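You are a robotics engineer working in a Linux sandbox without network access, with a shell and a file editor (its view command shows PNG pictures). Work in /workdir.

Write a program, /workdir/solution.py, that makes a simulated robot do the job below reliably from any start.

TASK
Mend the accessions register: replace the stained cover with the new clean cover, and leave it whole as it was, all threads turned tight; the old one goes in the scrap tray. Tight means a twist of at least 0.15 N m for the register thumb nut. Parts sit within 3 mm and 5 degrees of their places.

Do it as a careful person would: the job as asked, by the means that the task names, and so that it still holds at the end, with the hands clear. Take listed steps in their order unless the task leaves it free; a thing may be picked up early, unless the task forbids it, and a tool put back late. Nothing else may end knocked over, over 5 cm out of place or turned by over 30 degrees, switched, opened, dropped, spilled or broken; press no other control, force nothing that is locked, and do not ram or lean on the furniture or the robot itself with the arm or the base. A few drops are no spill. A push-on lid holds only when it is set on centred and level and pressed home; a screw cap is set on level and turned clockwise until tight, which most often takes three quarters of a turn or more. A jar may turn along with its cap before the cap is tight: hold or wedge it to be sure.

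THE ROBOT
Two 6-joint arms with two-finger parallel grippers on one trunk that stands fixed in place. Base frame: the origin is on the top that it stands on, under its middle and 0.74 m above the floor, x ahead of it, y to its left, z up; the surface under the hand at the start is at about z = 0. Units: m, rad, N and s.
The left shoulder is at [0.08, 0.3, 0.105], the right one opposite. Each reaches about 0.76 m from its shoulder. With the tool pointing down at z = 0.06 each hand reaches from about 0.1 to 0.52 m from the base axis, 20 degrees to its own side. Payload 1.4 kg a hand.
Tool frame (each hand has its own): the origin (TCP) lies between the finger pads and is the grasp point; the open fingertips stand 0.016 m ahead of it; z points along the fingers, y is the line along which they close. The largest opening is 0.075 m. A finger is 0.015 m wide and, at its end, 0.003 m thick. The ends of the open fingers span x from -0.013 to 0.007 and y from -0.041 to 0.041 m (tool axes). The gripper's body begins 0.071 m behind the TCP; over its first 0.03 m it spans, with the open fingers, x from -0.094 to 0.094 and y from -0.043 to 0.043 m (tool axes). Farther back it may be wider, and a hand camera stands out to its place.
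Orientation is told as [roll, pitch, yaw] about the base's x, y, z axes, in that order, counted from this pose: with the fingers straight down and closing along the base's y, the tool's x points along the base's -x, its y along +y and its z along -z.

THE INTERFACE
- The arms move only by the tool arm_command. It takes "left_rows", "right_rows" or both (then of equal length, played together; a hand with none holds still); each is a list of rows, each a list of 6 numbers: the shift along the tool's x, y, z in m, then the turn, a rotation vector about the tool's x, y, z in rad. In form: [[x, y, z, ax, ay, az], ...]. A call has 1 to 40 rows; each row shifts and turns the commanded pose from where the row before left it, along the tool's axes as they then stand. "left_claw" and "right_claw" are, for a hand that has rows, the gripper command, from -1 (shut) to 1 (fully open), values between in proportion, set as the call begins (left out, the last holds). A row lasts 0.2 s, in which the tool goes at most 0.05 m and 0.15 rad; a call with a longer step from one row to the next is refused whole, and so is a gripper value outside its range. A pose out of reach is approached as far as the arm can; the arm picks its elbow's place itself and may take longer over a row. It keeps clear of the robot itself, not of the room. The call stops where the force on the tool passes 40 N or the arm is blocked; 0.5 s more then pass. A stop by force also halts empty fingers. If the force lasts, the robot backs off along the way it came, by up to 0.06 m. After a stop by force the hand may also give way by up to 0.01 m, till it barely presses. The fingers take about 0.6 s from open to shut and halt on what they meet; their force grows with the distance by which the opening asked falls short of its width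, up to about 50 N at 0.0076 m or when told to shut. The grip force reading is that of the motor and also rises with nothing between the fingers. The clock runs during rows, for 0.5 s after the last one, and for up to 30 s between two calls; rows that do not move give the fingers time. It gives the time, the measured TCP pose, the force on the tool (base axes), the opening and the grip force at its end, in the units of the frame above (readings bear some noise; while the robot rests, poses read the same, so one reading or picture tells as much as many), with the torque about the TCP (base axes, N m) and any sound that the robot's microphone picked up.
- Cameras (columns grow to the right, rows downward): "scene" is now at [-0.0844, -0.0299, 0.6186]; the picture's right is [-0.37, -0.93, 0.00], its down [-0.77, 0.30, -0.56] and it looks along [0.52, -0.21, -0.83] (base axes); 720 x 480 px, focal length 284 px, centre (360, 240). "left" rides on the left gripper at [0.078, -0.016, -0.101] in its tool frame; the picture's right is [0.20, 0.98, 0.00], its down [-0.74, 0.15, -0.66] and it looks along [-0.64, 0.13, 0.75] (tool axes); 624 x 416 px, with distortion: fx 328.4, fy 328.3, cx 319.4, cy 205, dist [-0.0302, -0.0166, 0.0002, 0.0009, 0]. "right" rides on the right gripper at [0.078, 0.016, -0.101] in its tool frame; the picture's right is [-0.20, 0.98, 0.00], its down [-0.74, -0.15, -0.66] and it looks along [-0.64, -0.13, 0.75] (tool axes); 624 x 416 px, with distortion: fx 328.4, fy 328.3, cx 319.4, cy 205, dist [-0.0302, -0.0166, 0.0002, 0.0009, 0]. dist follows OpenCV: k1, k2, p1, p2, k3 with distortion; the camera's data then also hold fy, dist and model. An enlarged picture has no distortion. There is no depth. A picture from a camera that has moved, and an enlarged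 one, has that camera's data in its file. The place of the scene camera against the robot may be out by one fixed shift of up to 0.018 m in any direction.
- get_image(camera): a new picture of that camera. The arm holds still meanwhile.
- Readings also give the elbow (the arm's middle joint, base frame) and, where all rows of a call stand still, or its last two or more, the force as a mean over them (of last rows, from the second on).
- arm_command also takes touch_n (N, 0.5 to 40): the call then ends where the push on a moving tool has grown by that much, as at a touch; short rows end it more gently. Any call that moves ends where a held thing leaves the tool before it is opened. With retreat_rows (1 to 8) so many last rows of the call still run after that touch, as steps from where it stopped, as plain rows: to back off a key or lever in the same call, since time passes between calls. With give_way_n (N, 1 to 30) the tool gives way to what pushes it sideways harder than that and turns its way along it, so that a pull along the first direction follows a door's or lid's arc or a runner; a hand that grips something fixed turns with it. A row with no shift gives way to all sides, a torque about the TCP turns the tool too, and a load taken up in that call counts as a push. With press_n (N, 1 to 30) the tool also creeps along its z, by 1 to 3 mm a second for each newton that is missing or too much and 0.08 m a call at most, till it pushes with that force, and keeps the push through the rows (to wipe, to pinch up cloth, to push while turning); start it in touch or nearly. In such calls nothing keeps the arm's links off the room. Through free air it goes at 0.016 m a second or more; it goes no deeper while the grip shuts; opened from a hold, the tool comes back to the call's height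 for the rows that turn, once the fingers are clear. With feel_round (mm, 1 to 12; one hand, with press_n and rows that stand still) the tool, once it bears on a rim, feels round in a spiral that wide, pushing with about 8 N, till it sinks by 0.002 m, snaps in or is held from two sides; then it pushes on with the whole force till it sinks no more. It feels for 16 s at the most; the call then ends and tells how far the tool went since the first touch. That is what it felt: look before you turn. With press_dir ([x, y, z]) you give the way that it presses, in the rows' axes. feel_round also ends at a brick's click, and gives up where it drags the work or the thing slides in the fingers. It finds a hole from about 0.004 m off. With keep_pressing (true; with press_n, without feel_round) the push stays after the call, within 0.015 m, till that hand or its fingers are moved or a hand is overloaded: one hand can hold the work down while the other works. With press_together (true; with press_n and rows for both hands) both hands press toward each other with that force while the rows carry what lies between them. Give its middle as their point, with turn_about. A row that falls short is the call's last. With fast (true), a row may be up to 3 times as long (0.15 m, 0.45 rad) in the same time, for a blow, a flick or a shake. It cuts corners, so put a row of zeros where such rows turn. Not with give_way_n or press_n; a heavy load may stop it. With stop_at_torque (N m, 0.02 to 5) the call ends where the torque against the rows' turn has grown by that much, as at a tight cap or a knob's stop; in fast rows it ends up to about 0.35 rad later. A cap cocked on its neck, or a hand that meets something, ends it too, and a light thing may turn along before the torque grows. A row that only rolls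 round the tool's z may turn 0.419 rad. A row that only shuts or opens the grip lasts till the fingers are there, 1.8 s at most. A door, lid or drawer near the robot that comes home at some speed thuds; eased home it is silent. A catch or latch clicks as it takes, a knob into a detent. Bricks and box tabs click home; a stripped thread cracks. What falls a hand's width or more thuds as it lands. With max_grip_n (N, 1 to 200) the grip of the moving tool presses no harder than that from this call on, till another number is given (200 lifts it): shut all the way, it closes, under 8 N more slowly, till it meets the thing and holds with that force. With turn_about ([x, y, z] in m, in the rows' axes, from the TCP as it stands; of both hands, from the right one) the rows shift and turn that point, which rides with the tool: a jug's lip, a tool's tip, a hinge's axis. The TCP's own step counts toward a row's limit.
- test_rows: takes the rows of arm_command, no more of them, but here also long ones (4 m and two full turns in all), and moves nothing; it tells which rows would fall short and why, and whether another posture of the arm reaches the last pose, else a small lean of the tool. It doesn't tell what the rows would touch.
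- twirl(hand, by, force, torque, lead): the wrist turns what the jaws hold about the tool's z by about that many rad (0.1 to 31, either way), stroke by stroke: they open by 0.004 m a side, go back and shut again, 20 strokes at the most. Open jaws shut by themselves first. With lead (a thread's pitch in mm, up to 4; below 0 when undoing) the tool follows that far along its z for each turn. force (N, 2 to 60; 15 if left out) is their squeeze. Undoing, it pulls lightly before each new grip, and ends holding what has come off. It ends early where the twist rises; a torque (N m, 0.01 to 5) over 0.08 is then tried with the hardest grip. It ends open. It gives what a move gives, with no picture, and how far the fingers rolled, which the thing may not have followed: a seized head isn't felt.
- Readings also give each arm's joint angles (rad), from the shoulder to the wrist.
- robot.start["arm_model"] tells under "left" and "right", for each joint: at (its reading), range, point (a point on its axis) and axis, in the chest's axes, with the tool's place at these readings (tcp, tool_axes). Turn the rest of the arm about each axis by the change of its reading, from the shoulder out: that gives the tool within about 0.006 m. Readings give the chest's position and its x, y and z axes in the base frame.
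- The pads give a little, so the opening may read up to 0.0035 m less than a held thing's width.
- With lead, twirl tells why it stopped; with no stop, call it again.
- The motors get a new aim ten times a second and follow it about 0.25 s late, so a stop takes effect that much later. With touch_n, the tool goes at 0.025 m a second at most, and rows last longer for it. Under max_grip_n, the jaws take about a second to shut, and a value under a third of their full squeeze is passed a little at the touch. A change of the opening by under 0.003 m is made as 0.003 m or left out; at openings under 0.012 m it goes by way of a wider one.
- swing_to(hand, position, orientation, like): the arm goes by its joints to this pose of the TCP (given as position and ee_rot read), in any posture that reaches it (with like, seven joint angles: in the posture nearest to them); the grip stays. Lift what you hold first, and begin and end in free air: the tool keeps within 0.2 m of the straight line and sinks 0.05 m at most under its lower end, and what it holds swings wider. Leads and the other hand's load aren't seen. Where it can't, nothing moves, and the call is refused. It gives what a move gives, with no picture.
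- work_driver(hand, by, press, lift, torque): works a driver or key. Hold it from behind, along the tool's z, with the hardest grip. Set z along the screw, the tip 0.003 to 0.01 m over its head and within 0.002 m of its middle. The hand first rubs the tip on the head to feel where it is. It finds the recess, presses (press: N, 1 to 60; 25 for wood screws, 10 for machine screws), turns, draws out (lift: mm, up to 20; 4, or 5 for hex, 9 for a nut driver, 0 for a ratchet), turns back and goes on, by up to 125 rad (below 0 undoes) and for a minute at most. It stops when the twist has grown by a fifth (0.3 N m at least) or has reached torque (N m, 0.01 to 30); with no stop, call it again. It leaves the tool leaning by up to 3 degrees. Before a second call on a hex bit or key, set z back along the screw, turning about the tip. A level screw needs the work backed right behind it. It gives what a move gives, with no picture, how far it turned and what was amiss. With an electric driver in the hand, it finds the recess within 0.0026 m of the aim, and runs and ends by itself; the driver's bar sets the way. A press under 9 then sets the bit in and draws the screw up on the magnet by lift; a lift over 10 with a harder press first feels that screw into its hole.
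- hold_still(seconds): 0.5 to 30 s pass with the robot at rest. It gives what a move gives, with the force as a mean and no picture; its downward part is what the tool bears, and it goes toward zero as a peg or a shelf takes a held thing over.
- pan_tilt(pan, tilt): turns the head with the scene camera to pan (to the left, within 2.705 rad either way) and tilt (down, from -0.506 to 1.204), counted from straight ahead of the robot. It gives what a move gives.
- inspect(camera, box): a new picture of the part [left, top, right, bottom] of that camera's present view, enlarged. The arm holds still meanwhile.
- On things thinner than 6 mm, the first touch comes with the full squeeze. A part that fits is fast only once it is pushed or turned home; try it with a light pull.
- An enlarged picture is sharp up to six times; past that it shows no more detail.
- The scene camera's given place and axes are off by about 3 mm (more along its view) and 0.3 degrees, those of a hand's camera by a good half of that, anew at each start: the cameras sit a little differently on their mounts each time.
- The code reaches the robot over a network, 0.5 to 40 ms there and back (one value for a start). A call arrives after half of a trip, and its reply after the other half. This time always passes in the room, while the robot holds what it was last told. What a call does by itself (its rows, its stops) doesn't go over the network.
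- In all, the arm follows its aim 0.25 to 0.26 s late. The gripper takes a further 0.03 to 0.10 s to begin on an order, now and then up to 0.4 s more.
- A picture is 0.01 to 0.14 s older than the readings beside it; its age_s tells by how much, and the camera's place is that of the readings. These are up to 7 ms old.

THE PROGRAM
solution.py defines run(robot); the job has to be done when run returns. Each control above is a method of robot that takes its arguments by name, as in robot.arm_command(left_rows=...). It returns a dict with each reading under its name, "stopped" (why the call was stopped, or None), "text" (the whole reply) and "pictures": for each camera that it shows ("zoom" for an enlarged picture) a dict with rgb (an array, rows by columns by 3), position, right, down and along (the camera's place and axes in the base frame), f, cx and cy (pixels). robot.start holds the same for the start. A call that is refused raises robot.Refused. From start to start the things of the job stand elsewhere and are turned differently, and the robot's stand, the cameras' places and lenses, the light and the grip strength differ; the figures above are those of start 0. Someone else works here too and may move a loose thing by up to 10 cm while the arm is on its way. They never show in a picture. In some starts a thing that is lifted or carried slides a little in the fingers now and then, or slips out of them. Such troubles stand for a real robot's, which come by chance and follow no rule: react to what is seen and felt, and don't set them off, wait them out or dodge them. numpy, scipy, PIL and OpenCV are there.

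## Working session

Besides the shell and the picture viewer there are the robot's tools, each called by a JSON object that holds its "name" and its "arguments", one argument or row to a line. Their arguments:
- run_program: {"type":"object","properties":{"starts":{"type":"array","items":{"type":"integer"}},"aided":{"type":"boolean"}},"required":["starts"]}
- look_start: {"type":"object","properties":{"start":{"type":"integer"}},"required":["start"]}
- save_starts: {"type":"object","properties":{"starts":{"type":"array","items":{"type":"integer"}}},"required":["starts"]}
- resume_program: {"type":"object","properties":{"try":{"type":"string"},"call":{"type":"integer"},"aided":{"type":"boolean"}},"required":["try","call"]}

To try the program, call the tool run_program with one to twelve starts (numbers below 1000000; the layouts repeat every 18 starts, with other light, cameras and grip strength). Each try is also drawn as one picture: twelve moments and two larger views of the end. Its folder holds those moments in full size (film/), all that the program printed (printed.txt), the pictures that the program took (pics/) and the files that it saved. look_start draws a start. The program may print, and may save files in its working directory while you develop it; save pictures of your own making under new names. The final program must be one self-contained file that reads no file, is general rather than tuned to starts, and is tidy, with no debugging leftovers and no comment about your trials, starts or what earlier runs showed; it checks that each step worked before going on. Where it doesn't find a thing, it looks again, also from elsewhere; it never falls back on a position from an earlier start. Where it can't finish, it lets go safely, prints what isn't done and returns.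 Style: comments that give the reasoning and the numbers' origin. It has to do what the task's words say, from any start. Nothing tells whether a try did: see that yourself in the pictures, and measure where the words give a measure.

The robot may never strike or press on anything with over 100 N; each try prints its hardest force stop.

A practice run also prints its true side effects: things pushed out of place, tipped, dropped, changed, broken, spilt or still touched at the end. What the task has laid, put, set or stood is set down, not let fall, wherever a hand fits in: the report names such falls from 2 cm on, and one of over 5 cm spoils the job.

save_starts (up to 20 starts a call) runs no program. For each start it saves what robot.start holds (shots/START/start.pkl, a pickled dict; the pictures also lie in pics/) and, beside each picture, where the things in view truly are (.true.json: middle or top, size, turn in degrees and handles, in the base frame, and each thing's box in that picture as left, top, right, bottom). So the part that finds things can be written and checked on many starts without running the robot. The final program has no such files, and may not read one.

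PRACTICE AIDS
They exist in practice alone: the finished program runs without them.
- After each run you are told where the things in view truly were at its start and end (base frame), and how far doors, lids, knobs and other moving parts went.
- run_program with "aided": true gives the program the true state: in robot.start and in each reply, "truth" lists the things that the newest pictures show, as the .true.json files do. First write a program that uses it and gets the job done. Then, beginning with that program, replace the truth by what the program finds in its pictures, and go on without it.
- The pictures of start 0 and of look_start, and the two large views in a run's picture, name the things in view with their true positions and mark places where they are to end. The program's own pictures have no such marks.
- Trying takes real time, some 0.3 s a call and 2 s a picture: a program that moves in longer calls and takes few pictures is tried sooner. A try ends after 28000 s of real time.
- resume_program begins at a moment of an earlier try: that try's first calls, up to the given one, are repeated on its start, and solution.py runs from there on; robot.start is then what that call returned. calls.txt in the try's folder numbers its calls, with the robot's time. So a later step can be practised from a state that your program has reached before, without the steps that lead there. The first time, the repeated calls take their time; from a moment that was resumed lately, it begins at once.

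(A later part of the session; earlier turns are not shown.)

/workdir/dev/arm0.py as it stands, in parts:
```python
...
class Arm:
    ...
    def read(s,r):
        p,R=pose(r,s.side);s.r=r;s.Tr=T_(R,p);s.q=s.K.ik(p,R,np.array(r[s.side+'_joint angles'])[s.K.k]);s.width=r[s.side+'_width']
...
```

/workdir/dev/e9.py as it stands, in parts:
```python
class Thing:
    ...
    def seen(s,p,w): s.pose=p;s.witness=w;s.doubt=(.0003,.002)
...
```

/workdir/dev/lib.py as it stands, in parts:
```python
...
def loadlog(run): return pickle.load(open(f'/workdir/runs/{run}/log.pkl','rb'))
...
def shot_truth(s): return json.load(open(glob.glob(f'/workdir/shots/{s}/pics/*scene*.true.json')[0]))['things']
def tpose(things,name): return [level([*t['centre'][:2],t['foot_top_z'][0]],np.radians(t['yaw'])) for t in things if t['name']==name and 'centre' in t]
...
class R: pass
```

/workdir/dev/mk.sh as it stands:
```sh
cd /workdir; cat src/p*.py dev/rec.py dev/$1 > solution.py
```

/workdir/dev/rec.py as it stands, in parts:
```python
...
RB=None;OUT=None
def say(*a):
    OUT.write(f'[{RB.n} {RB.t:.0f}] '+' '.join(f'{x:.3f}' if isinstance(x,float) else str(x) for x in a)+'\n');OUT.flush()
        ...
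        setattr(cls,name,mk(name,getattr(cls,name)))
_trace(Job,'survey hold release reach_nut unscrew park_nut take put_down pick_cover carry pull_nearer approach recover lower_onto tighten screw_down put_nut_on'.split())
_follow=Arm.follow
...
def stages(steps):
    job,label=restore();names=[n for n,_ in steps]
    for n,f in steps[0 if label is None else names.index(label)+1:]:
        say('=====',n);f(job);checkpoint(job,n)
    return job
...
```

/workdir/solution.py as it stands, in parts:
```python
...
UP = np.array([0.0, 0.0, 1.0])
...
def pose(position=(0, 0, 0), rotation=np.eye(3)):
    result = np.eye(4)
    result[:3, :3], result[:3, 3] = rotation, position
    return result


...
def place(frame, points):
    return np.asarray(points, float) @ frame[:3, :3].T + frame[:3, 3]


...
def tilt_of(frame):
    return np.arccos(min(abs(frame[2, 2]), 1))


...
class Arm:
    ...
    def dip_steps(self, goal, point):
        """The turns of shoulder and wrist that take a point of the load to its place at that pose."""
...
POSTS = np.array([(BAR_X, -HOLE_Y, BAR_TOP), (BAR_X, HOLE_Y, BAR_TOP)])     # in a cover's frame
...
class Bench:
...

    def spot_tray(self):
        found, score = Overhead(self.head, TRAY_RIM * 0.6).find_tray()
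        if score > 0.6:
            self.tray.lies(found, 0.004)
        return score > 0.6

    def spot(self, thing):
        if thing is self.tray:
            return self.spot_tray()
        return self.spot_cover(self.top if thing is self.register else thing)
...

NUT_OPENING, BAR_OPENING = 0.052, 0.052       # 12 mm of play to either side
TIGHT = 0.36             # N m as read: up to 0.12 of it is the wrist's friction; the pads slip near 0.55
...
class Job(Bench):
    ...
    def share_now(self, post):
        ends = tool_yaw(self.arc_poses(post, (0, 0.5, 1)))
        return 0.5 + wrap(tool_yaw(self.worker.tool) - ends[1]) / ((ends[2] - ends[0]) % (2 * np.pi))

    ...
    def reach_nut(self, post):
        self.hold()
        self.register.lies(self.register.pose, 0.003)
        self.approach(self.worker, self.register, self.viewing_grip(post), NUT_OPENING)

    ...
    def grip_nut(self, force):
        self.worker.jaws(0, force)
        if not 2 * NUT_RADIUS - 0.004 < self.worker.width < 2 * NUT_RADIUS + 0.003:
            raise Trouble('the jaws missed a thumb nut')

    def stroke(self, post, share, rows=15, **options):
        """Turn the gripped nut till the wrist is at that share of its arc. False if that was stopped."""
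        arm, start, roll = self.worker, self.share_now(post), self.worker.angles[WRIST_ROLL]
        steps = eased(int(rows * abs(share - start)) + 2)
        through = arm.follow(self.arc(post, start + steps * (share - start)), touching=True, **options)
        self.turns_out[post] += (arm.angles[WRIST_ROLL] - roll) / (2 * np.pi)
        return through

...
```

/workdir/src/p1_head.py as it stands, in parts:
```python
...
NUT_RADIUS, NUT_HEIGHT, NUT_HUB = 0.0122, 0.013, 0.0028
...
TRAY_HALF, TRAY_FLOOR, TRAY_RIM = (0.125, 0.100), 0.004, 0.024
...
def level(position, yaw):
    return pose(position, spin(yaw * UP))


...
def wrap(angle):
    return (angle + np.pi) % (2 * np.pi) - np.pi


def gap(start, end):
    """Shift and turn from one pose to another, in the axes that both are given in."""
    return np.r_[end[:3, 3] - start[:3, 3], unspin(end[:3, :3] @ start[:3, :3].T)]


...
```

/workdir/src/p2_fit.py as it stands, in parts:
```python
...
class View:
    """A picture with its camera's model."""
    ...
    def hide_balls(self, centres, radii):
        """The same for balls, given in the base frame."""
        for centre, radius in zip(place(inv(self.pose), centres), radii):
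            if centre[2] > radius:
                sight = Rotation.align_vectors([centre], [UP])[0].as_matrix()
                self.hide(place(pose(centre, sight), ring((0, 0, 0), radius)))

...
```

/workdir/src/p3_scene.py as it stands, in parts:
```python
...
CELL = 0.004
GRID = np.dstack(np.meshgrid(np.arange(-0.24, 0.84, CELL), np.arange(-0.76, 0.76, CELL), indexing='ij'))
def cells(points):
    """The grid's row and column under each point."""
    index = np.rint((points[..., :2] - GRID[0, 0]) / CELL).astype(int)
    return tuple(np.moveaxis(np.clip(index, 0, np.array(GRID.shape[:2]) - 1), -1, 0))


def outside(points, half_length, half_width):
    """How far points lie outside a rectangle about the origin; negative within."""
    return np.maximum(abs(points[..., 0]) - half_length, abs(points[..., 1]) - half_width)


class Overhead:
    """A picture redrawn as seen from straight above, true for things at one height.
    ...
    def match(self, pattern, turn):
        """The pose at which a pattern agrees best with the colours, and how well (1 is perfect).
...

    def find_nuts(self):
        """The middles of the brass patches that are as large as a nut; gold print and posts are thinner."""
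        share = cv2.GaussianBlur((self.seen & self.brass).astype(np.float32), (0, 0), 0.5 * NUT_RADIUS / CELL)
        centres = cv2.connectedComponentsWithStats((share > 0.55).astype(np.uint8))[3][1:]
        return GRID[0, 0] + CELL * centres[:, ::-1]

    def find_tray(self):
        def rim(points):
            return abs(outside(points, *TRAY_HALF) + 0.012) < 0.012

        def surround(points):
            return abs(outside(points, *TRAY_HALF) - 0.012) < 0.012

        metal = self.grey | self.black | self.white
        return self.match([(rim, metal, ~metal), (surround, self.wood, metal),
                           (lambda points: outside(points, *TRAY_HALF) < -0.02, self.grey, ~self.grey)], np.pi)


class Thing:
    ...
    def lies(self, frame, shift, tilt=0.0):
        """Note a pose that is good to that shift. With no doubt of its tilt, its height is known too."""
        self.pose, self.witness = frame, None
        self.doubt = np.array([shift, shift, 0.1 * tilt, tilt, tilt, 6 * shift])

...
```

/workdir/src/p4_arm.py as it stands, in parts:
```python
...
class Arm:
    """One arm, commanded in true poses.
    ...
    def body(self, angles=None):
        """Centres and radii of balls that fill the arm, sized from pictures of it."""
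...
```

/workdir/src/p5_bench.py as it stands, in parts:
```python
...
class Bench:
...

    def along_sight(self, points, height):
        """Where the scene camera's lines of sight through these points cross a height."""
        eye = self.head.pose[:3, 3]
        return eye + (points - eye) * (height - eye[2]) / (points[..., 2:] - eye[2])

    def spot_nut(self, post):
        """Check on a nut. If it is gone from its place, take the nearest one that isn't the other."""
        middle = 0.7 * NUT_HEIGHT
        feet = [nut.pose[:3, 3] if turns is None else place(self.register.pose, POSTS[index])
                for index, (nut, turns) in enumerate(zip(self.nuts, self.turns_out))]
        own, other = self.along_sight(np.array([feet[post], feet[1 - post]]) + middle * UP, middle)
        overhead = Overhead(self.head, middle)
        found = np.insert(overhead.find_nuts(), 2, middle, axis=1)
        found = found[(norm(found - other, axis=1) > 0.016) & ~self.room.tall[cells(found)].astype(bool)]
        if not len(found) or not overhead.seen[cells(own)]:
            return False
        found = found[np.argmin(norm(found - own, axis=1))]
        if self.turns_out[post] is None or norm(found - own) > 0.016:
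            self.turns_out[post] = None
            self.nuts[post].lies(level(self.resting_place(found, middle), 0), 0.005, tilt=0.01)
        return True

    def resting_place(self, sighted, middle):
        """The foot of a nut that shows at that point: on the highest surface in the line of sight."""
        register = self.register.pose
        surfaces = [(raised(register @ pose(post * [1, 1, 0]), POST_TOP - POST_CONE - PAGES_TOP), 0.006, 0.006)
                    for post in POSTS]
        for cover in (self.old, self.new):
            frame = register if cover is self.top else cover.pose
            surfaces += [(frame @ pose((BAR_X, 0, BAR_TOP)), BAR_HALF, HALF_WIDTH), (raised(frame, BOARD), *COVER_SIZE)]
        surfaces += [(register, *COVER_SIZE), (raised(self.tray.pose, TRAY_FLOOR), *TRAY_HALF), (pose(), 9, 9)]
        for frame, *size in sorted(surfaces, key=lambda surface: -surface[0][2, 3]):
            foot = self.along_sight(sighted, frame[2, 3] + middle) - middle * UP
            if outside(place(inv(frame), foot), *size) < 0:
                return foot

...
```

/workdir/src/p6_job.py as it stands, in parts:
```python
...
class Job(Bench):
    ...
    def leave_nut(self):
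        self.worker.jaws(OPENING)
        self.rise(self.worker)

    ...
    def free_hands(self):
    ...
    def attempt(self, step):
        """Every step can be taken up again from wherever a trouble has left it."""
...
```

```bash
    def parking_place(self):
        """The nearest bit of table with room for the hand, and by preference one that is seen to be bare."""
        arm, overhead = self.worker, Overhead(self.scene(), 0)
        taken = binary_opening(overhead.seen & ~overhead.wood) | ~self.room.table
        parked = [nut for nut, turns in zip(self.nuts, self.turns_out) if turns is None and nut is not arm.load]
        free = np.min([thing.distance(GRID) for thing in [self.register, self.new, self.tray] + parked]
                      + [CELL * distance_transform_edt(~taken) + 0.01], axis=0)
        radius = norm(GRID - arm.base[:2], axis=2)
        fits = (free > 0.045) & (radius > 0.19) & (radius < 0.4)
        spots = np.insert(GRID[fits][::5], 2, 0, axis=1)
        grips = np.array([level(spot, bearing(spot - arm.base)) for spot in spots]).reshape(-1, 4, 4) @ NUT_GRIP
        angles, reached = arm.solve(grips)
        if not reached.any():
            raise Trouble('there is no room to put a nut down')
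        unseen = distance_transform_edt(overhead.seen)[cells(spots)] * CELL < 0.02
        room = np.minimum(self.clearance(arm, angles), 1.5 * SPACE)
        return grips[np.argmin(norm(spots - arm.tool[:3, 3], axis=1) + 0.1 * unseen - 10 * room + ~reached)]

    def park_nut(self):
        arm, nut = self.worker, self.worker.load
        goal = self.parking_place() @ inv(NUT_GRIP)
        self.carry(arm, goal)
        self.put_down(arm, goal, OPENING)
        self.look(arm, nut, tries=20)

    def pick_nut(self, nut):
        arm, foot = self.worker, nut.pose[:3, 3]
        nut.pose = level(foot, bearing(foot - arm.base))
        nut.doubt, nut.witness = np.maximum(nut.doubt, [0.003, 0.003, 0, 0, 0, 0]), None
        self.approach(arm, nut, NUT_GRIP, OPENING)
        self.take(arm, nut, 2 * NUT_RADIUS, 50)
        self.lift(arm)

    def clear_nuts_away(self):
        """Put on the table any loose nut that has come to lie on something else."""
        for nut, turns in zip(self.nuts, self.turns_out):
            if turns is None and nut.pose[2, 3] > 0.002:
                self.pick_nut(nut)
                self.park_nut()

    def take_nuts_off(self):
        for post in self.posts_near_first():
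            if self.turns_out[post] is not None:
                self.reach_nut(post)
                self.unscrew(post)
                self.park_nut()

    def start_nut(self, post):
        """Set the nut in the jaws on its post and turn it till its thread holds."""
        arm, register = self.worker, self.register
        sunk = self.viewing_grip(post) @ inv(arm.grip)
        on_tip = level((*POSTS[post, :2], POST_TOP - PAGES_TOP), heading(sunk))
        self.carry(arm, register.pose @ on_tip)
        register.lies(register.pose, 0.003)
        highest = 0
        for offset in SEARCH:
            self.look(arm, register, tries=20)
            arm.settle(raised(register.pose @ on_tip @ pose(offset), 0.005) @ arm.grip)
            for _ in range(3):
                self.look(arm, register, tries=3)
                if arm.take_aim(register.pose @ on_tip @ pose(offset), 0 * UP):
                    break
            arm.dip(raised(register.pose @ on_tip, -POST_CONE - 0.003), 0 * UP)
            self.look(arm, register, tries=3)
            height = arm.load_pose[2, 3]
            highest = max(highest, height)
            if height < max(POST_TOP - POST_CONE / 2, highest - 0.002):
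                # Backward first, so that one whole stroke follows: the thread bites within half a turn.
                self.turns_out[post] = THREAD_TURNS + 1
                self.stroke(post, 1, lift=-0.003)
                self.turns_out[post] = THREAD_TURNS
                self.stroke(post, 0, lift=-0.003, stop_at_torque=0.3)
                if not self.comes_off():
                    arm.load = None
                    return
                self.turns_out[post] = None
            self.lift(arm)
            self.carry(arm, register.pose @ on_tip)
        raise Trouble('a thumb nut does not go on its post')

    def put_nuts_on(self):
        """The far one first, so that no nut is carried over the other."""
        for post in self.posts_near_first()[::-1]:
            if self.turns_out[post] is None:
                self.hold()
                self.pick_nut(self.nuts[post])
                self.start_nut(post)
            elif self.turns_out[post] != 0:
                self.reach_nut(post)
            else:
                continue
            self.screw_down(post)
            self.leave_nut()

    def tighten_in_turn(self):
        """Each nut squeezes the pages and so slackens the other: go on till one needs hardly any more."""
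        for post in np.tile(self.posts_near_first()[::-1], 2):
            self.reach_nut(post)
            self.turns_out[post] = 0.0
            self.tighten(post)
            self.leave_nut()
            if -self.turns_out[post] * 2 * np.pi * SEAT_STIFFNESS < 0.08:
                break

    # ---- moving covers

    def grip_costs(self, arm, covers):
        """For each cover pose and each grip, the cost of working there; infinite if out of reach."""
        grips, costs = map(np.array, zip(*bar_grips()))
        lifted = covers.copy()
        lifted[:, 2, 3] = np.maximum(self.carrying_height(self.new, covers), covers[:, 2, 3] + 0.015)
        angles, reached = arm.solve((lifted[:, None] @ grips).reshape(-1, 4, 4), margin=0.07)
        result = np.full(len(reached), np.inf)
        which = np.flatnonzero(reached)
        if len(which):
            low = arm.solve(covers[which // len(grips)] @ grips[which % len(grips)], margin=0.07)[1]
            cramped = np.maximum(SPACE - self.clearance(arm, angles[which]), 0)
            result[which] = np.where(low, costs[which % len(grips)] + 20 * cramped, np.inf)
        return result.reshape(len(covers), -1)

    def on_pages(self):
        """Shifted by 0.08 m, a cover is clear of the posts and its middle still 0.02 m within the pages' end."""
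        return [self.register.pose @ pose((shift, 0, 0)) for shift in (0.06, 0.08)]

    def stopovers(self, cover):
        """Poses at which a cover can be laid down for a new grip: on bare table, or on the bare pages."""
        steps = np.arange(-0.16, 0.161, 0.04)
        poses = np.array([level((*(cover.pose[:2, 3] + (x, y)), 0), yaw)
                          for x in steps for y in steps for yaw in np.arange(16) * np.pi / 8])
        rims = COVER_RIM @ poses[:, :3, :3].swapaxes(1, 2) + poses[:, None, :3, 3]
        fits = self.room.table[cells(rims)].all(1) & (self.room.clearance(rims).min(1) > 0.02)
        for thing in (self.register, self.tray, self.old, self.new):
            if thing is not cover:
                fits &= thing.distance(rims).min(1) > 0.025
        keep_off = [(nut.pose[:3, 3], 0.04) for nut, turns in zip(self.nuts, self.turns_out) if turns is None]
        for point, space in keep_off + [(POLE[0], 0.07)] + [(arm.base, 0.11) for arm in self.arms]:
            local = ((point - poses[:, :3, 3])[:, None] @ poses[:, :3, :3])[:, 0]
            fits &= outside(local, *COVER_SIZE) > space
        return np.array([*poses[fits], *self.on_pages()])

    def plan(self, cover, goals):
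        """The arm, grip and pose for a cover's next move to one of the goals, and whether it is the last.

        A goal is a row of poses that one grip must reach.
        """
        grips = [grip for grip, _ in bar_grips()]
        here = {arm: self.grip_costs(arm, cover.pose[None])[0] for arm in self.arms}
        there = {arm: np.array([self.grip_costs(arm, goal).max(0) for goal in goals]) for arm in self.arms}
        arm = min(self.arms, key=lambda arm: (here[arm] + there[arm]).min())
        costs = here[arm] + there[arm]
        goal, grip = np.unravel_index(costs.argmin(), costs.shape)
        best, least = (arm, grips[grip], goals[goal, 0], True), costs.min()
        # Laying the cover down on the way is worth it only to avoid a very awkward grip.
        if least > 1.5:
            stops = self.stopovers(cover)
            at_stop = {arm: self.grip_costs(arm, stops) for arm in self.arms}
            onward = np.min([(at_stop[arm] + there[arm].min(0)).min(1) for arm in self.arms], axis=0)
            onward += 1 + np.array([norm(gap(cover.pose, stop) * [2, 2, 0, 0, 0, 0.2]) for stop in stops])
            for arm in self.arms:
                costs = here[arm] + at_stop[arm] + onward[:, None]
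                stop, grip = np.unravel_index(costs.argmin(), costs.shape)
                if costs.min() < least:
                    best, least = (arm, grips[grip], stops[stop], False), costs.min()
        return best if least < np.inf else None

    def pick_cover(self, arm, cover, grip):
        self.rest(self.other(arm))
        # On the register, the pages hide the edges of the board.
        cover.edges = register_edges if cover.pose[2, 3] > 0.015 else cover_edges
        cover.doubt, cover.witness = np.maximum(cover.doubt, [0.005, 0.005, 0, 0, 0, 0.03]), None
        self.approach(arm, cover, grip, OPENING)
        self.take(arm, cover, 2 * BAR_HALF, 50)
        if cover is self.top:
            self.register.lies(level((*cover.pose[:2, 3], PAGES_TOP), heading(cover.pose)), 0.003)
            cover.pose = self.on_pages()[0]        # where to lay it if it has to be put back
            self.bind(None)
        self.lift(arm)
        cover.edges = cover_edges
        self.check_load(arm)

    def bring(self, cover, goals):
        """Get a cover into a hand that can take it to one of the goals. Returns that arm and goal."""
        for _ in range(4):
            move = self.plan(cover, goals)
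            if move is None:
                self.pull_nearer(cover)
                continue
            arm, grip, goal, last = move
            self.pick_cover(arm, cover, grip)
            if last:
                return arm, goal
            self.carry(arm, goal)
            self.put_down(arm, goal, OPENING)
            self.rest(arm)
        raise Trouble(f'the {cover.name} cannot be brought to its place')

    def pull_nearer(self, cover):
        """Hook the fingers behind the bar of a cover that is too far to grip, and slide it toward its free end."""
        arm = min(self.arms, key=lambda arm: norm(cover.pose[:3, 3] - arm.base))
        pulls = np.arange(0.04, 0.161, 0.02)
        costs = self.grip_costs(arm, np.array([cover.pose @ pose((pull, 0, 0)) for pull in pulls])).min(1)
        behind = pointing_down((-HALF_LENGTH - 0.018, 0, 0.004), np.pi)
        hooks = np.array([behind @ pose(rotation=spin((0, -tilt, 0))) @ pose(-FINGERTIP * UP)
                          for tilt in np.arange(0, 0.61, 0.1)])
        hooks = hooks[arm.solve_leaning(raised(cover.pose, 0.02) @ hooks, 0.06)[1]]
        if cover is self.top or not len(hooks) or costs.min() == np.inf:
            raise Trouble(f'the {cover.name} is out of reach')
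        pull = pulls[np.argmin(costs + 5 * pulls)]
        self.rest(self.other(arm))
        self.approach(arm, cover, hooks[0], 0.04)
        # The leaning fingers meet the bar's top edge some 0.01 m before their tips would.
        arm.line(cover.pose @ pose((pull + 0.015, 0, 0)) @ hooks[0], step=0.008, lean=0.2, touching=True)
        cover.lies(cover.pose @ pose((pull + 0.005, 0, 0)), 0.008)
        arm.line(pose(-0.008 * cover.pose[:3, 0] + 0.008 * UP) @ arm.tool, step=0.008, lean=0.2)
        self.rise(arm)
        self.look(arm, cover, tries=20)

    def over_posts(self):
        return np.array([[self.register.pose @ pose((PEEP, 0, 0)), self.register.pose]])

    def in_tray(self):
        """Shifted toward its free end, a cover leaves the outer finger room inside the rim."""
        return np.array([[self.tray.pose @ level(TRAY_FLOOR * UP, yaw) @ pose((0.006, 0, 0))] for yaw in (0, np.pi)])

    def draw_near_new_cover(self):
        """Done first, while no nuts lie in its way."""
        for _ in range(3):
            if self.plan(self.new, self.over_posts()):
                return
            self.pull_nearer(self.new)
        raise Trouble('the clean cover is out of reach')

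    def old_cover_is_scrapped(self):
        """Flat, and within the tray's outline."""
        rim = place(self.old.pose, COVER_RIM)
        return self.top is not self.old and self.tray.distance(rim).max() < 0.002 and rim[:, 2].max() < 0.016

    def scrap_old_cover(self):
        self.release()
        self.survey([self.register, self.old, self.new, self.tray])
        if self.old_cover_is_scrapped():
            return
        arm, goal = self.bring(self.old, self.in_tray())
        for _ in range(3):
            self.carry(arm, goal)
            # The tray may have been moved meanwhile; its rim shows all round the cover.
            self.scene()
            self.spot_tray()
            before, goal = goal, min(self.in_tray()[:, 0], key=lambda frame: abs(gap(goal, frame)[5]))
            if norm(gap(before, goal)[:2]) < 0.01:
                break
        self.put_down(arm, goal, 0.04)
        self.survey([self.register, self.old, self.new, self.tray])
        if not self.old_cover_is_scrapped():
            raise Trouble('the stained cover is not in the tray')

    def fit_new_cover(self):
        if self.top is self.new:
            return
        register, between_holes = self.register, POSTS.mean(0) * [1, 1, 0]
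        arm, _ = self.bring(self.new, self.over_posts())
        for offset in SEARCH:
            self.carry(arm, self.over_posts()[0, 0])
            register.lies(register.pose, 0.004)
            self.look(arm, register, tries=30)
            on_tips = raised(register.pose, POST_TOP - PAGES_TOP) @ pose(offset)
            arm.settle(raised(on_tips, 0.007) @ arm.grip)
            arm.take_aim(on_tips, between_holes)
            arm.dip(raised(on_tips, -0.011), between_holes)
            self.check_load(arm)
            if place(arm.load_pose, POSTS * [1, 1, 0])[:, 2].max() < POST_TOP - 0.005:
                register.lies(level((*arm.load_pose[:2, 3], PAGES_TOP), heading(arm.load_pose)), 0.003)
                self.put_down(arm, register.pose, OPENING)
                self.bind(self.new)
                self.look(arm, register, tries=20)
                return
            self.lift(arm)
        raise Trouble('the clean cover does not go on the posts')

    # ---- ending, and starting afresh

    def check_all(self):
        """With the hands folded away, see that all is where it belongs."""
        self.release()
        self.survey([self.register, self.old, self.tray])
        if not self.old_cover_is_scrapped():
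            self.scrap_old_cover()

    def set_down(self, arm):
        """Put a load where it can safely lie; failing that, lower it on the spot till it touches."""
        try:
            self.check_load(arm)
            self.lift(arm)
            if arm.load in self.nuts:
                self.park_nut()
            else:
                goal = arm.load.pose
                self.carry(arm, goal)
                self.put_down(arm, goal, OPENING)
        except Trouble:
            if arm.load and arm.width > 0.018:
                arm.line(raised(arm.tool, -arm.load_pose[2, 3]), step=0.004, lean=0.3, touching=True, touch_n=8)
            if arm.load:
                self.let_go(arm, OPENING)

    def free_hands(self):
        for arm in self.arms:
            if arm.load in self.nuts and self.turns_out[self.nuts.index(arm.load)] is not None:
                arm.load = None               # it may be on its thread
            if arm.load:
                self.set_down(arm)
            elif not (self.holding and arm is self.holder):
                if arm.width < OPENING - 0.005:
                    arm.jaws(OPENING)
                self.rise(arm)
        self.release()

    def start_afresh(self):
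        """After a trouble: empty the hands and find everything anew."""
        self.free_hands()
        if self.worker:
            self.survey([self.register, self.old, self.new, self.tray, *self.nuts])
            self.clear_nuts_away()

    def attempt(self, step):
        """Every step can be taken up again from wherever a trouble has left it."""
        for retry in range(6):
            try:
                if retry:
                    self.start_afresh()
                step()
                return True
            except (Trouble, self.robot.Refused) as trouble:
                print(f'Trouble: {trouble}')
        return False


def run(robot):
    job = Job(robot)
    steps = [('finding the parts', job.find_things),
             ('getting the clean cover within reach', job.draw_near_new_cover),
             ('taking the thumb nuts off', job.take_nuts_off),
             ('laying the stained cover in the scrap tray', job.scrap_old_cover),
             ('fitting the clean cover', job.fit_new_cover),
             ('screwing the thumb nuts on', job.put_nuts_on),
             ('tightening them in turn', job.tighten_in_turn),
             ('the last check', job.check_all)]
    while steps and job.attempt(steps[0][1]):
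        steps.pop(0)
    if not steps:
        print('The register is mended and the stained cover is in the scrap tray.')
        return
    try:
        job.free_hands()
    except (Trouble, robot.Refused) as trouble:
        print(f'Trouble: {trouble}')
    print('Not done: ' + '; '.join(name for name, _ in steps) + '.')
E
cat > dev/t11.py <<'E'
exec(open('/workdir/dev/lib.py').read())
# nut and pages finders on stored scene pictures
def test(view,things,tag):
    o=Overhead(view,.009);F=o.find_nuts();eye=view.pose[:3,3];T=[np.array(t['centre'])+[0,0,.002] for t in things if 'nut' in t['name']]
    T=[(eye+(p-eye)*(.009-eye[2])/(p[2]-eye[2]))[:2] for p in T]
    share=cv2.GaussianBlur((o.seen&o.brass).astype(np.float32),(0,0),.5*NUT_RADIUS/CELL)
    near=np.zeros(share.shape,bool);sc=[]
    for t in T: m=norm(GRID-t,axis=2)<.025;near|=m;sc.append(round(float(share[m].max()),2))
    rest=np.where(~near&(outside(GRID-(.27,0),.27,.5)<0),share,0);k=np.unravel_index(rest.argmax(),rest.shape)
    print(tag,sc,'false',round(float(rest.max()),2),GRID[k].round(2),'pages',round(Overhead(view,.026).find_pages()[1],2),end=' | ')
for s in sorted(map(int,os.listdir('shots'))): test(View(shot(s)['pictures']['scene']),shot_truth(s),s)
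L=loadlog('014_start20');e=[e for e in L['log'] if e['name']=='get_image' and e['kw']['camera']=='scene'][-1]
test(View(e['r']['pictures']['scene']),e['r']['truth'],'bare')
E
python3 dev/t11.py
```

```text
0 [0.6, 0.75] false 0.29 [0.37 0.31] pages 0.42 | 1 [0.86, 0.84] false 0.53 [0.36 0.14] pages 0.46 | 2 [0.86, 0.88] false 0.39 [0.39 0.13] pages 0.47 | 3 [0.8, 0.85] false 0.23 [0.48 0.31] pages 0.46 | 4 [0.83, 0.82] false 0.25 [0.18 0.06] pages 0.37 | 5 [0.52, 0.68] false 0.26 [0.29 0.04] pages 0.45 | 6 [0.8, 0.78] false 0.7 [0.52 0.13] pages 0.37 | 7 [0.88, 0.87] false 0.31 [0.31 0.13] pages 0.42 | 8 [0.8, 0.85] false 0.26 [0.32 0.19] pages 0.43 | 9 [0.75, 0.81] false 0.32 [0.32 0.24] pages 0.45 | 10 [0.71, 0.78] false 0.46 [0.38 0.12] pages 0.46 | 11 [0.65, 0.69] false 0.67 [ 0.52 -0.49] pages 0.41 | 12 [0.62, 0.66] false 0.2 [0.25 0.36] pages 0.43 | 13 [0.82, 0.88] false 0.49 [ 0.31 -0.44] pages 0.41 | 14 [0.62, 0.78] false 0.25 [0.32 0.17] pages 0.43 | 15 [0.75, 0.83] false 0.46 [0.31 0.17] pages 0.44 | 16 [0.77, 0.8] false 0.41 [0.45 0.13] pages 0.46 | 17 [0.68, 0.69] false 0.71 [ 0.43 -0.36] pages 0.49 | bare [0.69, 0.89] false 0.3 [0.4 0.2] pages 0.93 | 
```

```bash
cd /workdir && cat > dev/ed.py <<'E'
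def sub(f,a,b):
    s=open('/workdir/'+f).read();assert s.count(a)==1,(f,a,s.count(a));open('/workdir/'+f,'w').write(s.replace(a,b))
def cut(f,a,b,new):
    s=open('/workdir/'+f).read();i=s.index(a);j=s.index(b,i) if b else len(s);open('/workdir/'+f,'w').write(s[:i]+new+s[j:])
P1,P2,P3,P4,P5,P6=['src/'+x+'.py' for x in 'p1_head p2_fit p3_scene p4_arm p5_bench p6_job'.split()]
E
python3 - <<'E'
exec(open('/workdir/dev/ed.py').read())
cut(P3,"    def find_nuts(self):","    def find_tray",'''    def find_nuts(self, least):
        """The middles of patches with that share of brass. A nut has 0.5 to 0.9; print and posts are thinner."""
        share = cv2.GaussianBlur((self.seen & self.brass).astype(np.float32), (0, 0), 0.5 * NUT_RADIUS / CELL)
        centres = cv2.connectedComponentsWithStats((share > least).astype(np.uint8))[3][1:]
        return GRID[0, 0] + CELL * centres[:, ::-1]

''')
sub(P3,"""        return self.match([(rim, metal, ~metal), (surround, self.wood, metal),
                           (lambda points: outside(points, *TRAY_HALF) < -0.02, self.grey, ~self.grey)], np.pi)""",
"""        return self.match([(rim, metal, self.wood), (surround, self.wood, metal)], np.pi)""")
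cut(P5,"        found = np.insert(overhead.find_nuts()","    def resting_place",'''        if not overhead.seen[cells(own)]:
            return False
        if self.turns_out[post] is not None and (norm(overhead.find_nuts(0.35) - own[:2], axis=1) < 0.016).any():
            return True
        found = np.insert(overhead.find_nuts(0.5), 2, middle, axis=1)
        found = found[(norm(found - other, axis=1) > 0.016) & (self.room.tall[cells(found)] == 0)]
        distances = norm(found - own, axis=1)
        if not (distances < 0.25).any():
            return False
        self.turns_out[post] = None
        self.nuts[post].lies(level(self.resting_place(found[distances.argmin()], middle), 0), 0.005)
        return True

''')
E
cat > dev/t11.py <<'E'
exec(open('/workdir/dev/lib.py').read())
def test(view,things,tag,r=None):
    if r is not None:
        for side in('left','right'):
            rb=R();rb.start=r;a=Arm(rb,side);c,q=a.body();view.hide_balls(c[0],q+.006)
    t=tpose(things,'scrap tray')[0];o=Overhead(view,TRAY_RIM*.6);f,s=o.find_tray();d=gap(t,f)
    o.seen&=~(outside((GRID-t[:2,3])@t[:2,:2],*TRAY_HALF)<.03)
    print(tag,round(s,2),(d[:2]*1e3).round(),round(np.degrees(wrap(2*d[5])/2),1),'false',round(o.find_tray()[1],2),end=' | ')
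for run in sorted(glob.glob('runs/012*'))+['runs/014_start20']:
    L=loadlog(run[5:]);e=[e for e in L['log'] if e['name']=='get_image' and e['kw']['camera']=='scene'][-1];s=int(run.split('start')[1])
    test(View(e['r']['pictures']['scene']),shot_truth(s%18),s)
E
python3 dev/t11.py
```

```text
0 0.81 [-4. -8.] 0.0 false 0.44 | 1 0.87 [-4.  0.] 0.0 false 0.43 | 13 0.92 [-8. -7.] -0.5 false 0.39 | 17 0.91 [ 12. -11.] -0.5 false 0.4 | 22 0.85 [ 16. -12.] 0.0 false 0.41 | 23 0.88 [-4. -4.] 0.0 false 0.52 | 29 0.89 [ 8. -4.] 0.0 false 0.4 | 30 0.88 [ 4. -8.] 0.0 false 0.44 | 33 0.88 [ 4. -4.] 0.0 false 0.44 | 6 0.88 [ 16. -10.] 0.0 false 0.38 | 8 0.87 [ 14. -10.] 0.0 false 0.52 | 9 0.92 [ 0. 10.] 0.0 false 0.48 | 20 0.81 [0. 4.] 0.0 false 0.5 | 
```

```bash
cd /workdir && python3 - <<'E'
exec(open('/workdir/dev/ed.py').read())
cut(P5,"    def spot_tray(self):","    def along_sight",'''    def spot_tray(self):
        """In full view it scores over 0.8, and other things up to 0.52. A poor view can only show that it has moved."""
        found, score = Overhead(self.head, TRAY_RIM * 0.6).find_tray()
        moved = self.tray.pose is not None and 0.015 < norm(found[:2, 3] - self.tray.pose[:2, 3]) < 0.13
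        if score > (0.4 if moved else 0.65):
            self.tray.lies(found, 0.004)
        return score > 0.65

''')
sub(P6,"for retry in range(6):","for retry in range(ATTEMPTS):")
sub(P6,"OPENING = 0.052 ","ATTEMPTS = 6             # at each step\nOPENING = 0.052 ")
sub('dev/rec.py',"recover lower_onto tighten screw_down put_nut_on","start_afresh start_nut tighten screw_down set_down pick_nut")
E
cat >> dev/rec.py <<'E'
import builtins
def print(*a): say('PRINT',*a);builtins.print(*a)
_ta=Arm.take_aim
def _ta2(s,goal,point):
    n=RB.n;b=s.dip_steps(goal,point);r=_ta(s,goal,point);say('  aim',RB.n-n,(b[3:]*1e3).round(1),'->',(s.dip_steps(goal,point)[3:]*1e3).round(1));return r
Arm.take_aim=_ta2
_ms=Arm.measure
def _ms2(s,thing,view,tries=1):
    r=_ms(s,thing,view,tries)
    if s.load and thing.name=='register': say('  load in register',(place(inv(thing.pose)@s.load_pose,POSTS.mean(0)*[1,1,0] if s.load.half_size[0]>.05 else 0*UP)*1e3).round(1),'tilt',round(np.degrees(tilt_of(s.load_pose)),1))
    return r
Arm.measure=_ms2
def tell():
    T=RB.last.get('truth',[]);say('TRUTH',[(t['name'][-7:],t['centre'],t['yaw'],t['tilt']) for t in T if 'centre' in t and 'leaf' not in t['name']])
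def whole(extra=()):
    def step(name):
        def f(j):
            if not j.attempt(getattr(j,name)): j.free_hands();raise Exception('gave up '+name)
        return name,f
    return stages([step(n) for n in 'find_things draw_near_new_cover take_nuts_off scrap_old_cover fit_new_cover put_nuts_on tighten_in_turn check_all'.split()]+list(extra))
E
cat > dev/e11.py <<'E'
ATTEMPTS=2
def undo(j):
    for post in (0,1):
        j.reach_nut(post);j.grip_nut(50);out=[]
        for k in range(9):
            j.stroke(post,j.share_now(post)+(.02 if k<2 else .045));out.append((round(j.turns_out[post]*6.28,2),float(j.twist)))
        say('UNDO',post,[(round(float(a-out[0][0]),2),b) for a,b in out]);j.leave_nut()
def go(): whole([('undo',undo)])
E
bash dev/mk.sh e11.py; python3 -c "exec(open('/workdir/solution.py').read())"
```

```text
(no output)
```

{"name": "run_program", "arguments": {
  "starts": [20,31]
}}

```text
start 20: the program ran to its end; ended at 515 s after 253 calls; force stops 0; side effects: none; picture: runs/015_start20/film.png
truly, at the start (base frame, m): accessions register middle [0.347, 0.01, 0.023], turned -85.0 degrees; clean cover middle [0.299, 0.289, 0.007], turned 69.0 degrees; register thumb nut middle [0.297, 0.097, 0.042], turned -85.0 degrees; register thumb nut middle [0.38, 0.105, 0.042], turned -85.0 degrees; stained cover middle [0.347, 0.01, 0.029], turned -85.0 degrees; scrap tray top [0.34, -0.28, 0.004], turned -90.0 degrees; scrap tray middle [0.34, -0.28, 0.012], turned -90.0 degrees; register leaflet middle [0.604, 0.128, 0.133], turned -91.0 degrees
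truly, at the end (base frame, m): accessions register middle [0.349, 0.011, 0.023], turned -86.0 degrees; clean cover middle [0.348, 0.293, 0.007], turned 23.0 degrees; register thumb nut middle [0.215, 0.104, 0.007], turned 23.0 degrees; register thumb nut middle [0.395, 0.168, 0.007], turned 51.0 degrees; stained cover middle [0.34, -0.291, 0.011], turned -90.0 degrees; scrap tray top [0.34, -0.28, 0.004], turned -90.0 degrees; scrap tray middle [0.34, -0.28, 0.012], turned -90.0 degrees; register leaflet middle [0.604, 0.128, 0.133], turned -91.0 degrees
Trouble: the register is not where it was
Trouble: something is under the clean cover
ent call last):
  File "solution.py", line 1857, in run
    try: go()
    def go(): whole([('undo',undo)])
  File "solution.py", line 1879, in whole
    return stages([step(n) for n in 'find_things draw_near_new_cover take_nuts_off scrap_old_cover fit_new_cover put_nuts_on tighten_in_turn check_all
  File "solution.py", line 1852, in stages
  File "solution.py", line 1877, in f
    if not j.attempt(getattr(j,name)): j.free_hands();raise Exception('gave up '+name)
Exception: gave up fit_new_cover

start 31: the program ran to its end; ended at 788 s after 363 calls; force stops 0; side effects: none; picture: runs/015_start31/film.png
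truly, at the start (base frame, m): accessions register middle [0.374, 0.127, 0.023], turned -144.0 degrees; clean cover middle [0.52, 0.396, 0.007], turned -168.0 degrees; register thumb nut middle [0.423, 0.215, 0.042], turned -144.0 degrees; register thumb nut middle [0.472, 0.147, 0.042], turned -144.0 degrees; stained cover middle [0.374, 0.127, 0.029], turned -144.0 degrees; scrap tray top [0.184, -0.085, 0.004], turned -135.0 degrees; scrap tray middle [0.184, -0.085, 0.012], turned -135.0 degrees; register leaflet middle [0.632, -0.024, 0.133], turned -135.0 degrees
truly, at the end (base frame, m): accessions register middle [0.47, 0.301, 0.023], turned 37.0 degrees; clean cover middle [0.471, 0.301, 0.029], turned 37.0 degrees; register thumb nut middle [0.423, 0.213, 0.048], turned -176.0 degrees; register thumb nut middle [0.372, 0.28, 0.042], turned 103.0 degrees; stained cover middle [0.179, -0.092, 0.011], turned -135.0 degrees; scrap tray top [0.184, -0.085, 0.004], turned -135.0 degrees; scrap tray middle [0.184, -0.085, 0.012], turned -135.0 degrees
Trouble: the left hand cannot reach
Trouble: the second hand cannot reach the register
ecent call last):
  File "solution.py", line 1857, in run
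    try: go()
    def go(): whole([('undo',undo)])
  File "solution.py", line 1879, in whole
    return stages([step(n) for n in 'find_things draw_near_new_cover take_nuts_off scrap_old_cover fit_new_cover put_nuts_on tighten_in_turn check_all
  File "solution.py", line 1852, in stages
  File "solution.py", line 1877, in f
    if not j.attempt(getattr(j,name)): j.free_hands();raise Exception('gave up '+name)
Exception: gave up put_nuts_on
```

```bash
cd /workdir && t=runs/015_start31/trace.txt; sed -n '/===== fit_new/,/===== put_nuts/p' $t | cut -c1-135 | sed -e 's/ w [0-9.]* F/ F/' | tail -24; sed -n '/===== put_nuts/,$p' $t | grep -v "  mv" | cut -c1-110 | head -50
```

```text
[212 464]   mv l 1   tcp [451.8 171.5  75. ] miss [0.5 0.1 2.2] [ 0 -5 -1  0  0 -5] F [-4.1  1.3 -2.1] Mz 0.040
[213 465]   mv l 1   tcp [451.5 170.5  73.9] miss [ 0.2 -0.9  1.1] [ 2 -3  0 -2  1 -1] F [-3.1  0.4 -0.9] Mz -0.060
[214 466]   aim 1 [-2.3  4.7  3.2] -> [ 0.   0.4 -0.8]
[215 468]   mv l 6  T tcp [452.7 170.1  65.4] miss [ 2.4 -1.5 10.4] [  2 -26  -1  -5   3   3] F [-2.3  1.   3.4] Mz -0.040
[216 468] fit cover_edges OK 131 0.830 [ 0.  -0.  -0.1] [-0. -0.  0.]
[217 471]   mv l 4   tcp [452.1 171.7  69.8] miss [-0.6  1.6 -8. ] [-3 14 11 -7  0 -1] F [-6.8  2.8 -2.9] Mz 0.010
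[217 471] > carry left 
[218 473]   mv l 6   tcp [427.9 152.6  78.4] miss [-0.6 -2.2  0.6] [ 4  3 -7  6 -5  0] F [ 6.9 -2.1  0.1] Mz -0.050
[219 473] fit cover_edges OK 130 0.820 [-0. -0.  0.] [-0. -0.  0.]
[220 473] fit page_edges OK 72 0.880 [-1.2 -0.5 -0.4] [-0.  -0.1  0. ]
[220 473]   load in register [-60.4   1.7  35.9] tilt 0.300
[221 476]   mv l 3   tcp [454.1 172.7  76.6] miss [ 1.  -0.3  3.9] [  1 -10   1  -4   4   3] F [-4.9  0.8 -1.6] Mz 0.090
[222 477]   mv l 1   tcp [452.  172.1  73.5] miss [-1.1 -0.9  0.7] [ 1 -2  0  4 -6 -2] F [-6.   2.2 -2.8] Mz 0.030
[225 480]   aim 3 [-7.2  8.1  2.7] -> [ 0.2 -2.   2.8]
[226 483]   mv l 6  T tcp [452.  174.2  57.3] miss [-0.5  0.4  2.1] [-1 -7  4  0 -2  1] F [-5.5  0.6 -2.3] Mz 0.020
[227 483] fit cover_edges OK 131 0.830 [ 0. -0. -0.] [-0.1  0.   0. ]
[227 483] > put_down left  0.052
[228 484]   mv l 2  T tcp [451.5 174.   45.9] miss [ 0.2 -0.4 -0.5] [ 2  2 -1 -1  3 -1] F [ 6.4 -2.5 -0.2] Mz -0.080
[229 486]   mv l 3  T tcp [451.1 174.4  43.1] miss [-0.2  0.1  3.7] [-2 -8 -2  5 -5 -2] F [5.  0.  2.1] Mz -0.010
[230 486] fit cover_edges OK 129 0.760 [ 0.1 -0.2 -0.9] [ 0.1 -0.3 -0.1]
[232 490]   mv l 4   tcp [450.7 175.1  82.7] miss [-0.3  1.1 -3.6] [-3  5  7 -4 -2  0] F [-5.   1.5 -2.2] Mz -0.020
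[233 490] fit register_edges OK 130 0.690 [-0.2 -0.2 -0.6] [ 0.1 -0.1 -0.1]
[234 492] CHECKPOINT fit_new_cover call 234
[234 492] ===== put_nuts_on
[234 492] ===== put_nuts_on
[234 492] > hold
[238 507] fit register_edges OK 284 1.000 [ 1.1 -0.6 -0.3] [-0.   1.  -0.5]
[243 525] > pick_nut thumb nut
[243 525] > approach left thumb nut  0.052
[246 530] fit nut_edges OK 92 0.900 [-1.  -0.2  0.6] [ 0. -0.  0.]
[248 532] fit nut_edges OK 92 0.950 [-0.4 -0.9  0.8] [0.2 0.  0. ]
[249 534] > take left thumb nut 0.024 50
[251 535] fit nut_edges OK 66 0.830 [ 0.9  0.1 -0.2] [-0.  0.  0.]
[252 538] > start_nut 1
[252 538] > carry left 
[254 544] fit nut_edges OK 66 0.830 [ 0. -0.  0.] [-0.  0.  0.]
[255 544] fit register_edges OK 153 0.870 [-0.6  0.8 -0.6] [-0.1 -0.7  0.9]
[255 544]   load in register [-91.3  42.   33.4] tilt 0.200
[257 546] fit register_edges OK 152 0.880 [0.9 0.7 0.1] [-0.1  0.1  0.1]
[257 546]   load in register [-90.8  42.7  29.1] tilt 0.000
[257 546]   aim 0 [-1.9  1.8 -0.2] -> [-1.9  1.8 -0.2]
[259 548] fit register_edges OK 151 0.900 [-0.7 -0.3  0.3] [ 0.1 -0.1 -0.1]
[259 548]   load in register [-90.5  42.3  22.1] tilt 0.800
[260 550] > carry left 
[262 552] fit nut_edges OK 65 0.730 [ 0. -0.  0.] [-0.  0.  0.]
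[263 552] fit register_edges OK 153 0.840 [ 0.4  0.2 -0.8] [-0.1  0.1 -0.1]
[263 552]   load in register [-89.2  42.2  32.3] tilt 0.400
[265 554] fit register_edges OK 149 0.900 [-0.4  0.   0.9] [ 0.1 -0.   0. ]
[265 554]   load in register [-90.7  44.2  27.3] tilt 0.000
[265 554]   aim 0 [ 0.4 -1.7  4.5] -> [ 0.4 -1.7  4.5]
[267 556] fit register_edges OK 146 0.900 [-0.3  0.3 -0.2] [-0. -0.  0.]
[267 556]   load in register [-91.3  43.4  19.3] tilt 1.000
[270 569] STOP stopped in row 10 (left hand): the torque grew by the amount asked; the commanded pose is now t
[272 572] > screw_down 1
[274 574] fit register_edges OK 157 0.610 [ 1.3 -1.8 -0. ] [ 0.1 -0.1 -0.3]
[280 589] fit register_edges OK 149 0.600 [-0.7 -1.   0.1] [ 0.1 -0.2 -0.1]
[285 602] fit register_edges OK 149 0.610 [-1.2 -1.  -0.9] [ 0.2 -0.3 -0.1]
[290 616] fit register_edges OK 145 0.590 [-1.  -0.8 -0.5] [ 0.2 -0.2 -0.1]
[295 628] fit register_edges OK 145 0.620 [-0.8 -0.8 -0.2] [ 0.1 -0.2 -0. ]
[301 644] fit register_edges OK 145 0.590 [-1.1 -1.1 -0.4] [ 0.2 -0.2 -0.1]
[305 657] fit register_edges OK 142 0.640 [-0.1 -0.7 -0.3] [ 0.1 -0.1  0. ]
[309 670] fit register_edges OK 141 0.600 [-0.4 -0.6 -0.3] [ 0.1 -0.1 -0. ]
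[313 683] fit register_edges OK 136 0.580 [-0.4 -0.6 -0.5] [ 0.1 -0.1 -0.1]
[317 698] fit register_edges OK 143 0.610 [-0.7 -0.7 -0.7] [ 0.2 -0.2  0. ]
[319 702] STOP stopped in row 4 (left hand): the torque grew by the amount asked; the commanded pose is now th
[319 702] > tighten 1
[324 710] > hold
[324 710] > pick_nut thumb nut
[324 710] > approach left thumb nut  0.052
[327 717] fit nut_edges OK 88 0.880 [1.3 0.2 0.3] [-0.  0.  0.]
[329 719] fit nut_edges OK 91 0.940 [1.4 0.1 0.6] [ 0.1  0.  -0. ]
[331 722] > take left thumb nut 0.024 50
[333 724] fit nut_edges OK 69 0.880 [ 1.3 -0.   0.5] [0.1 0.  0. ]
[334 727] > start_nut 0
```

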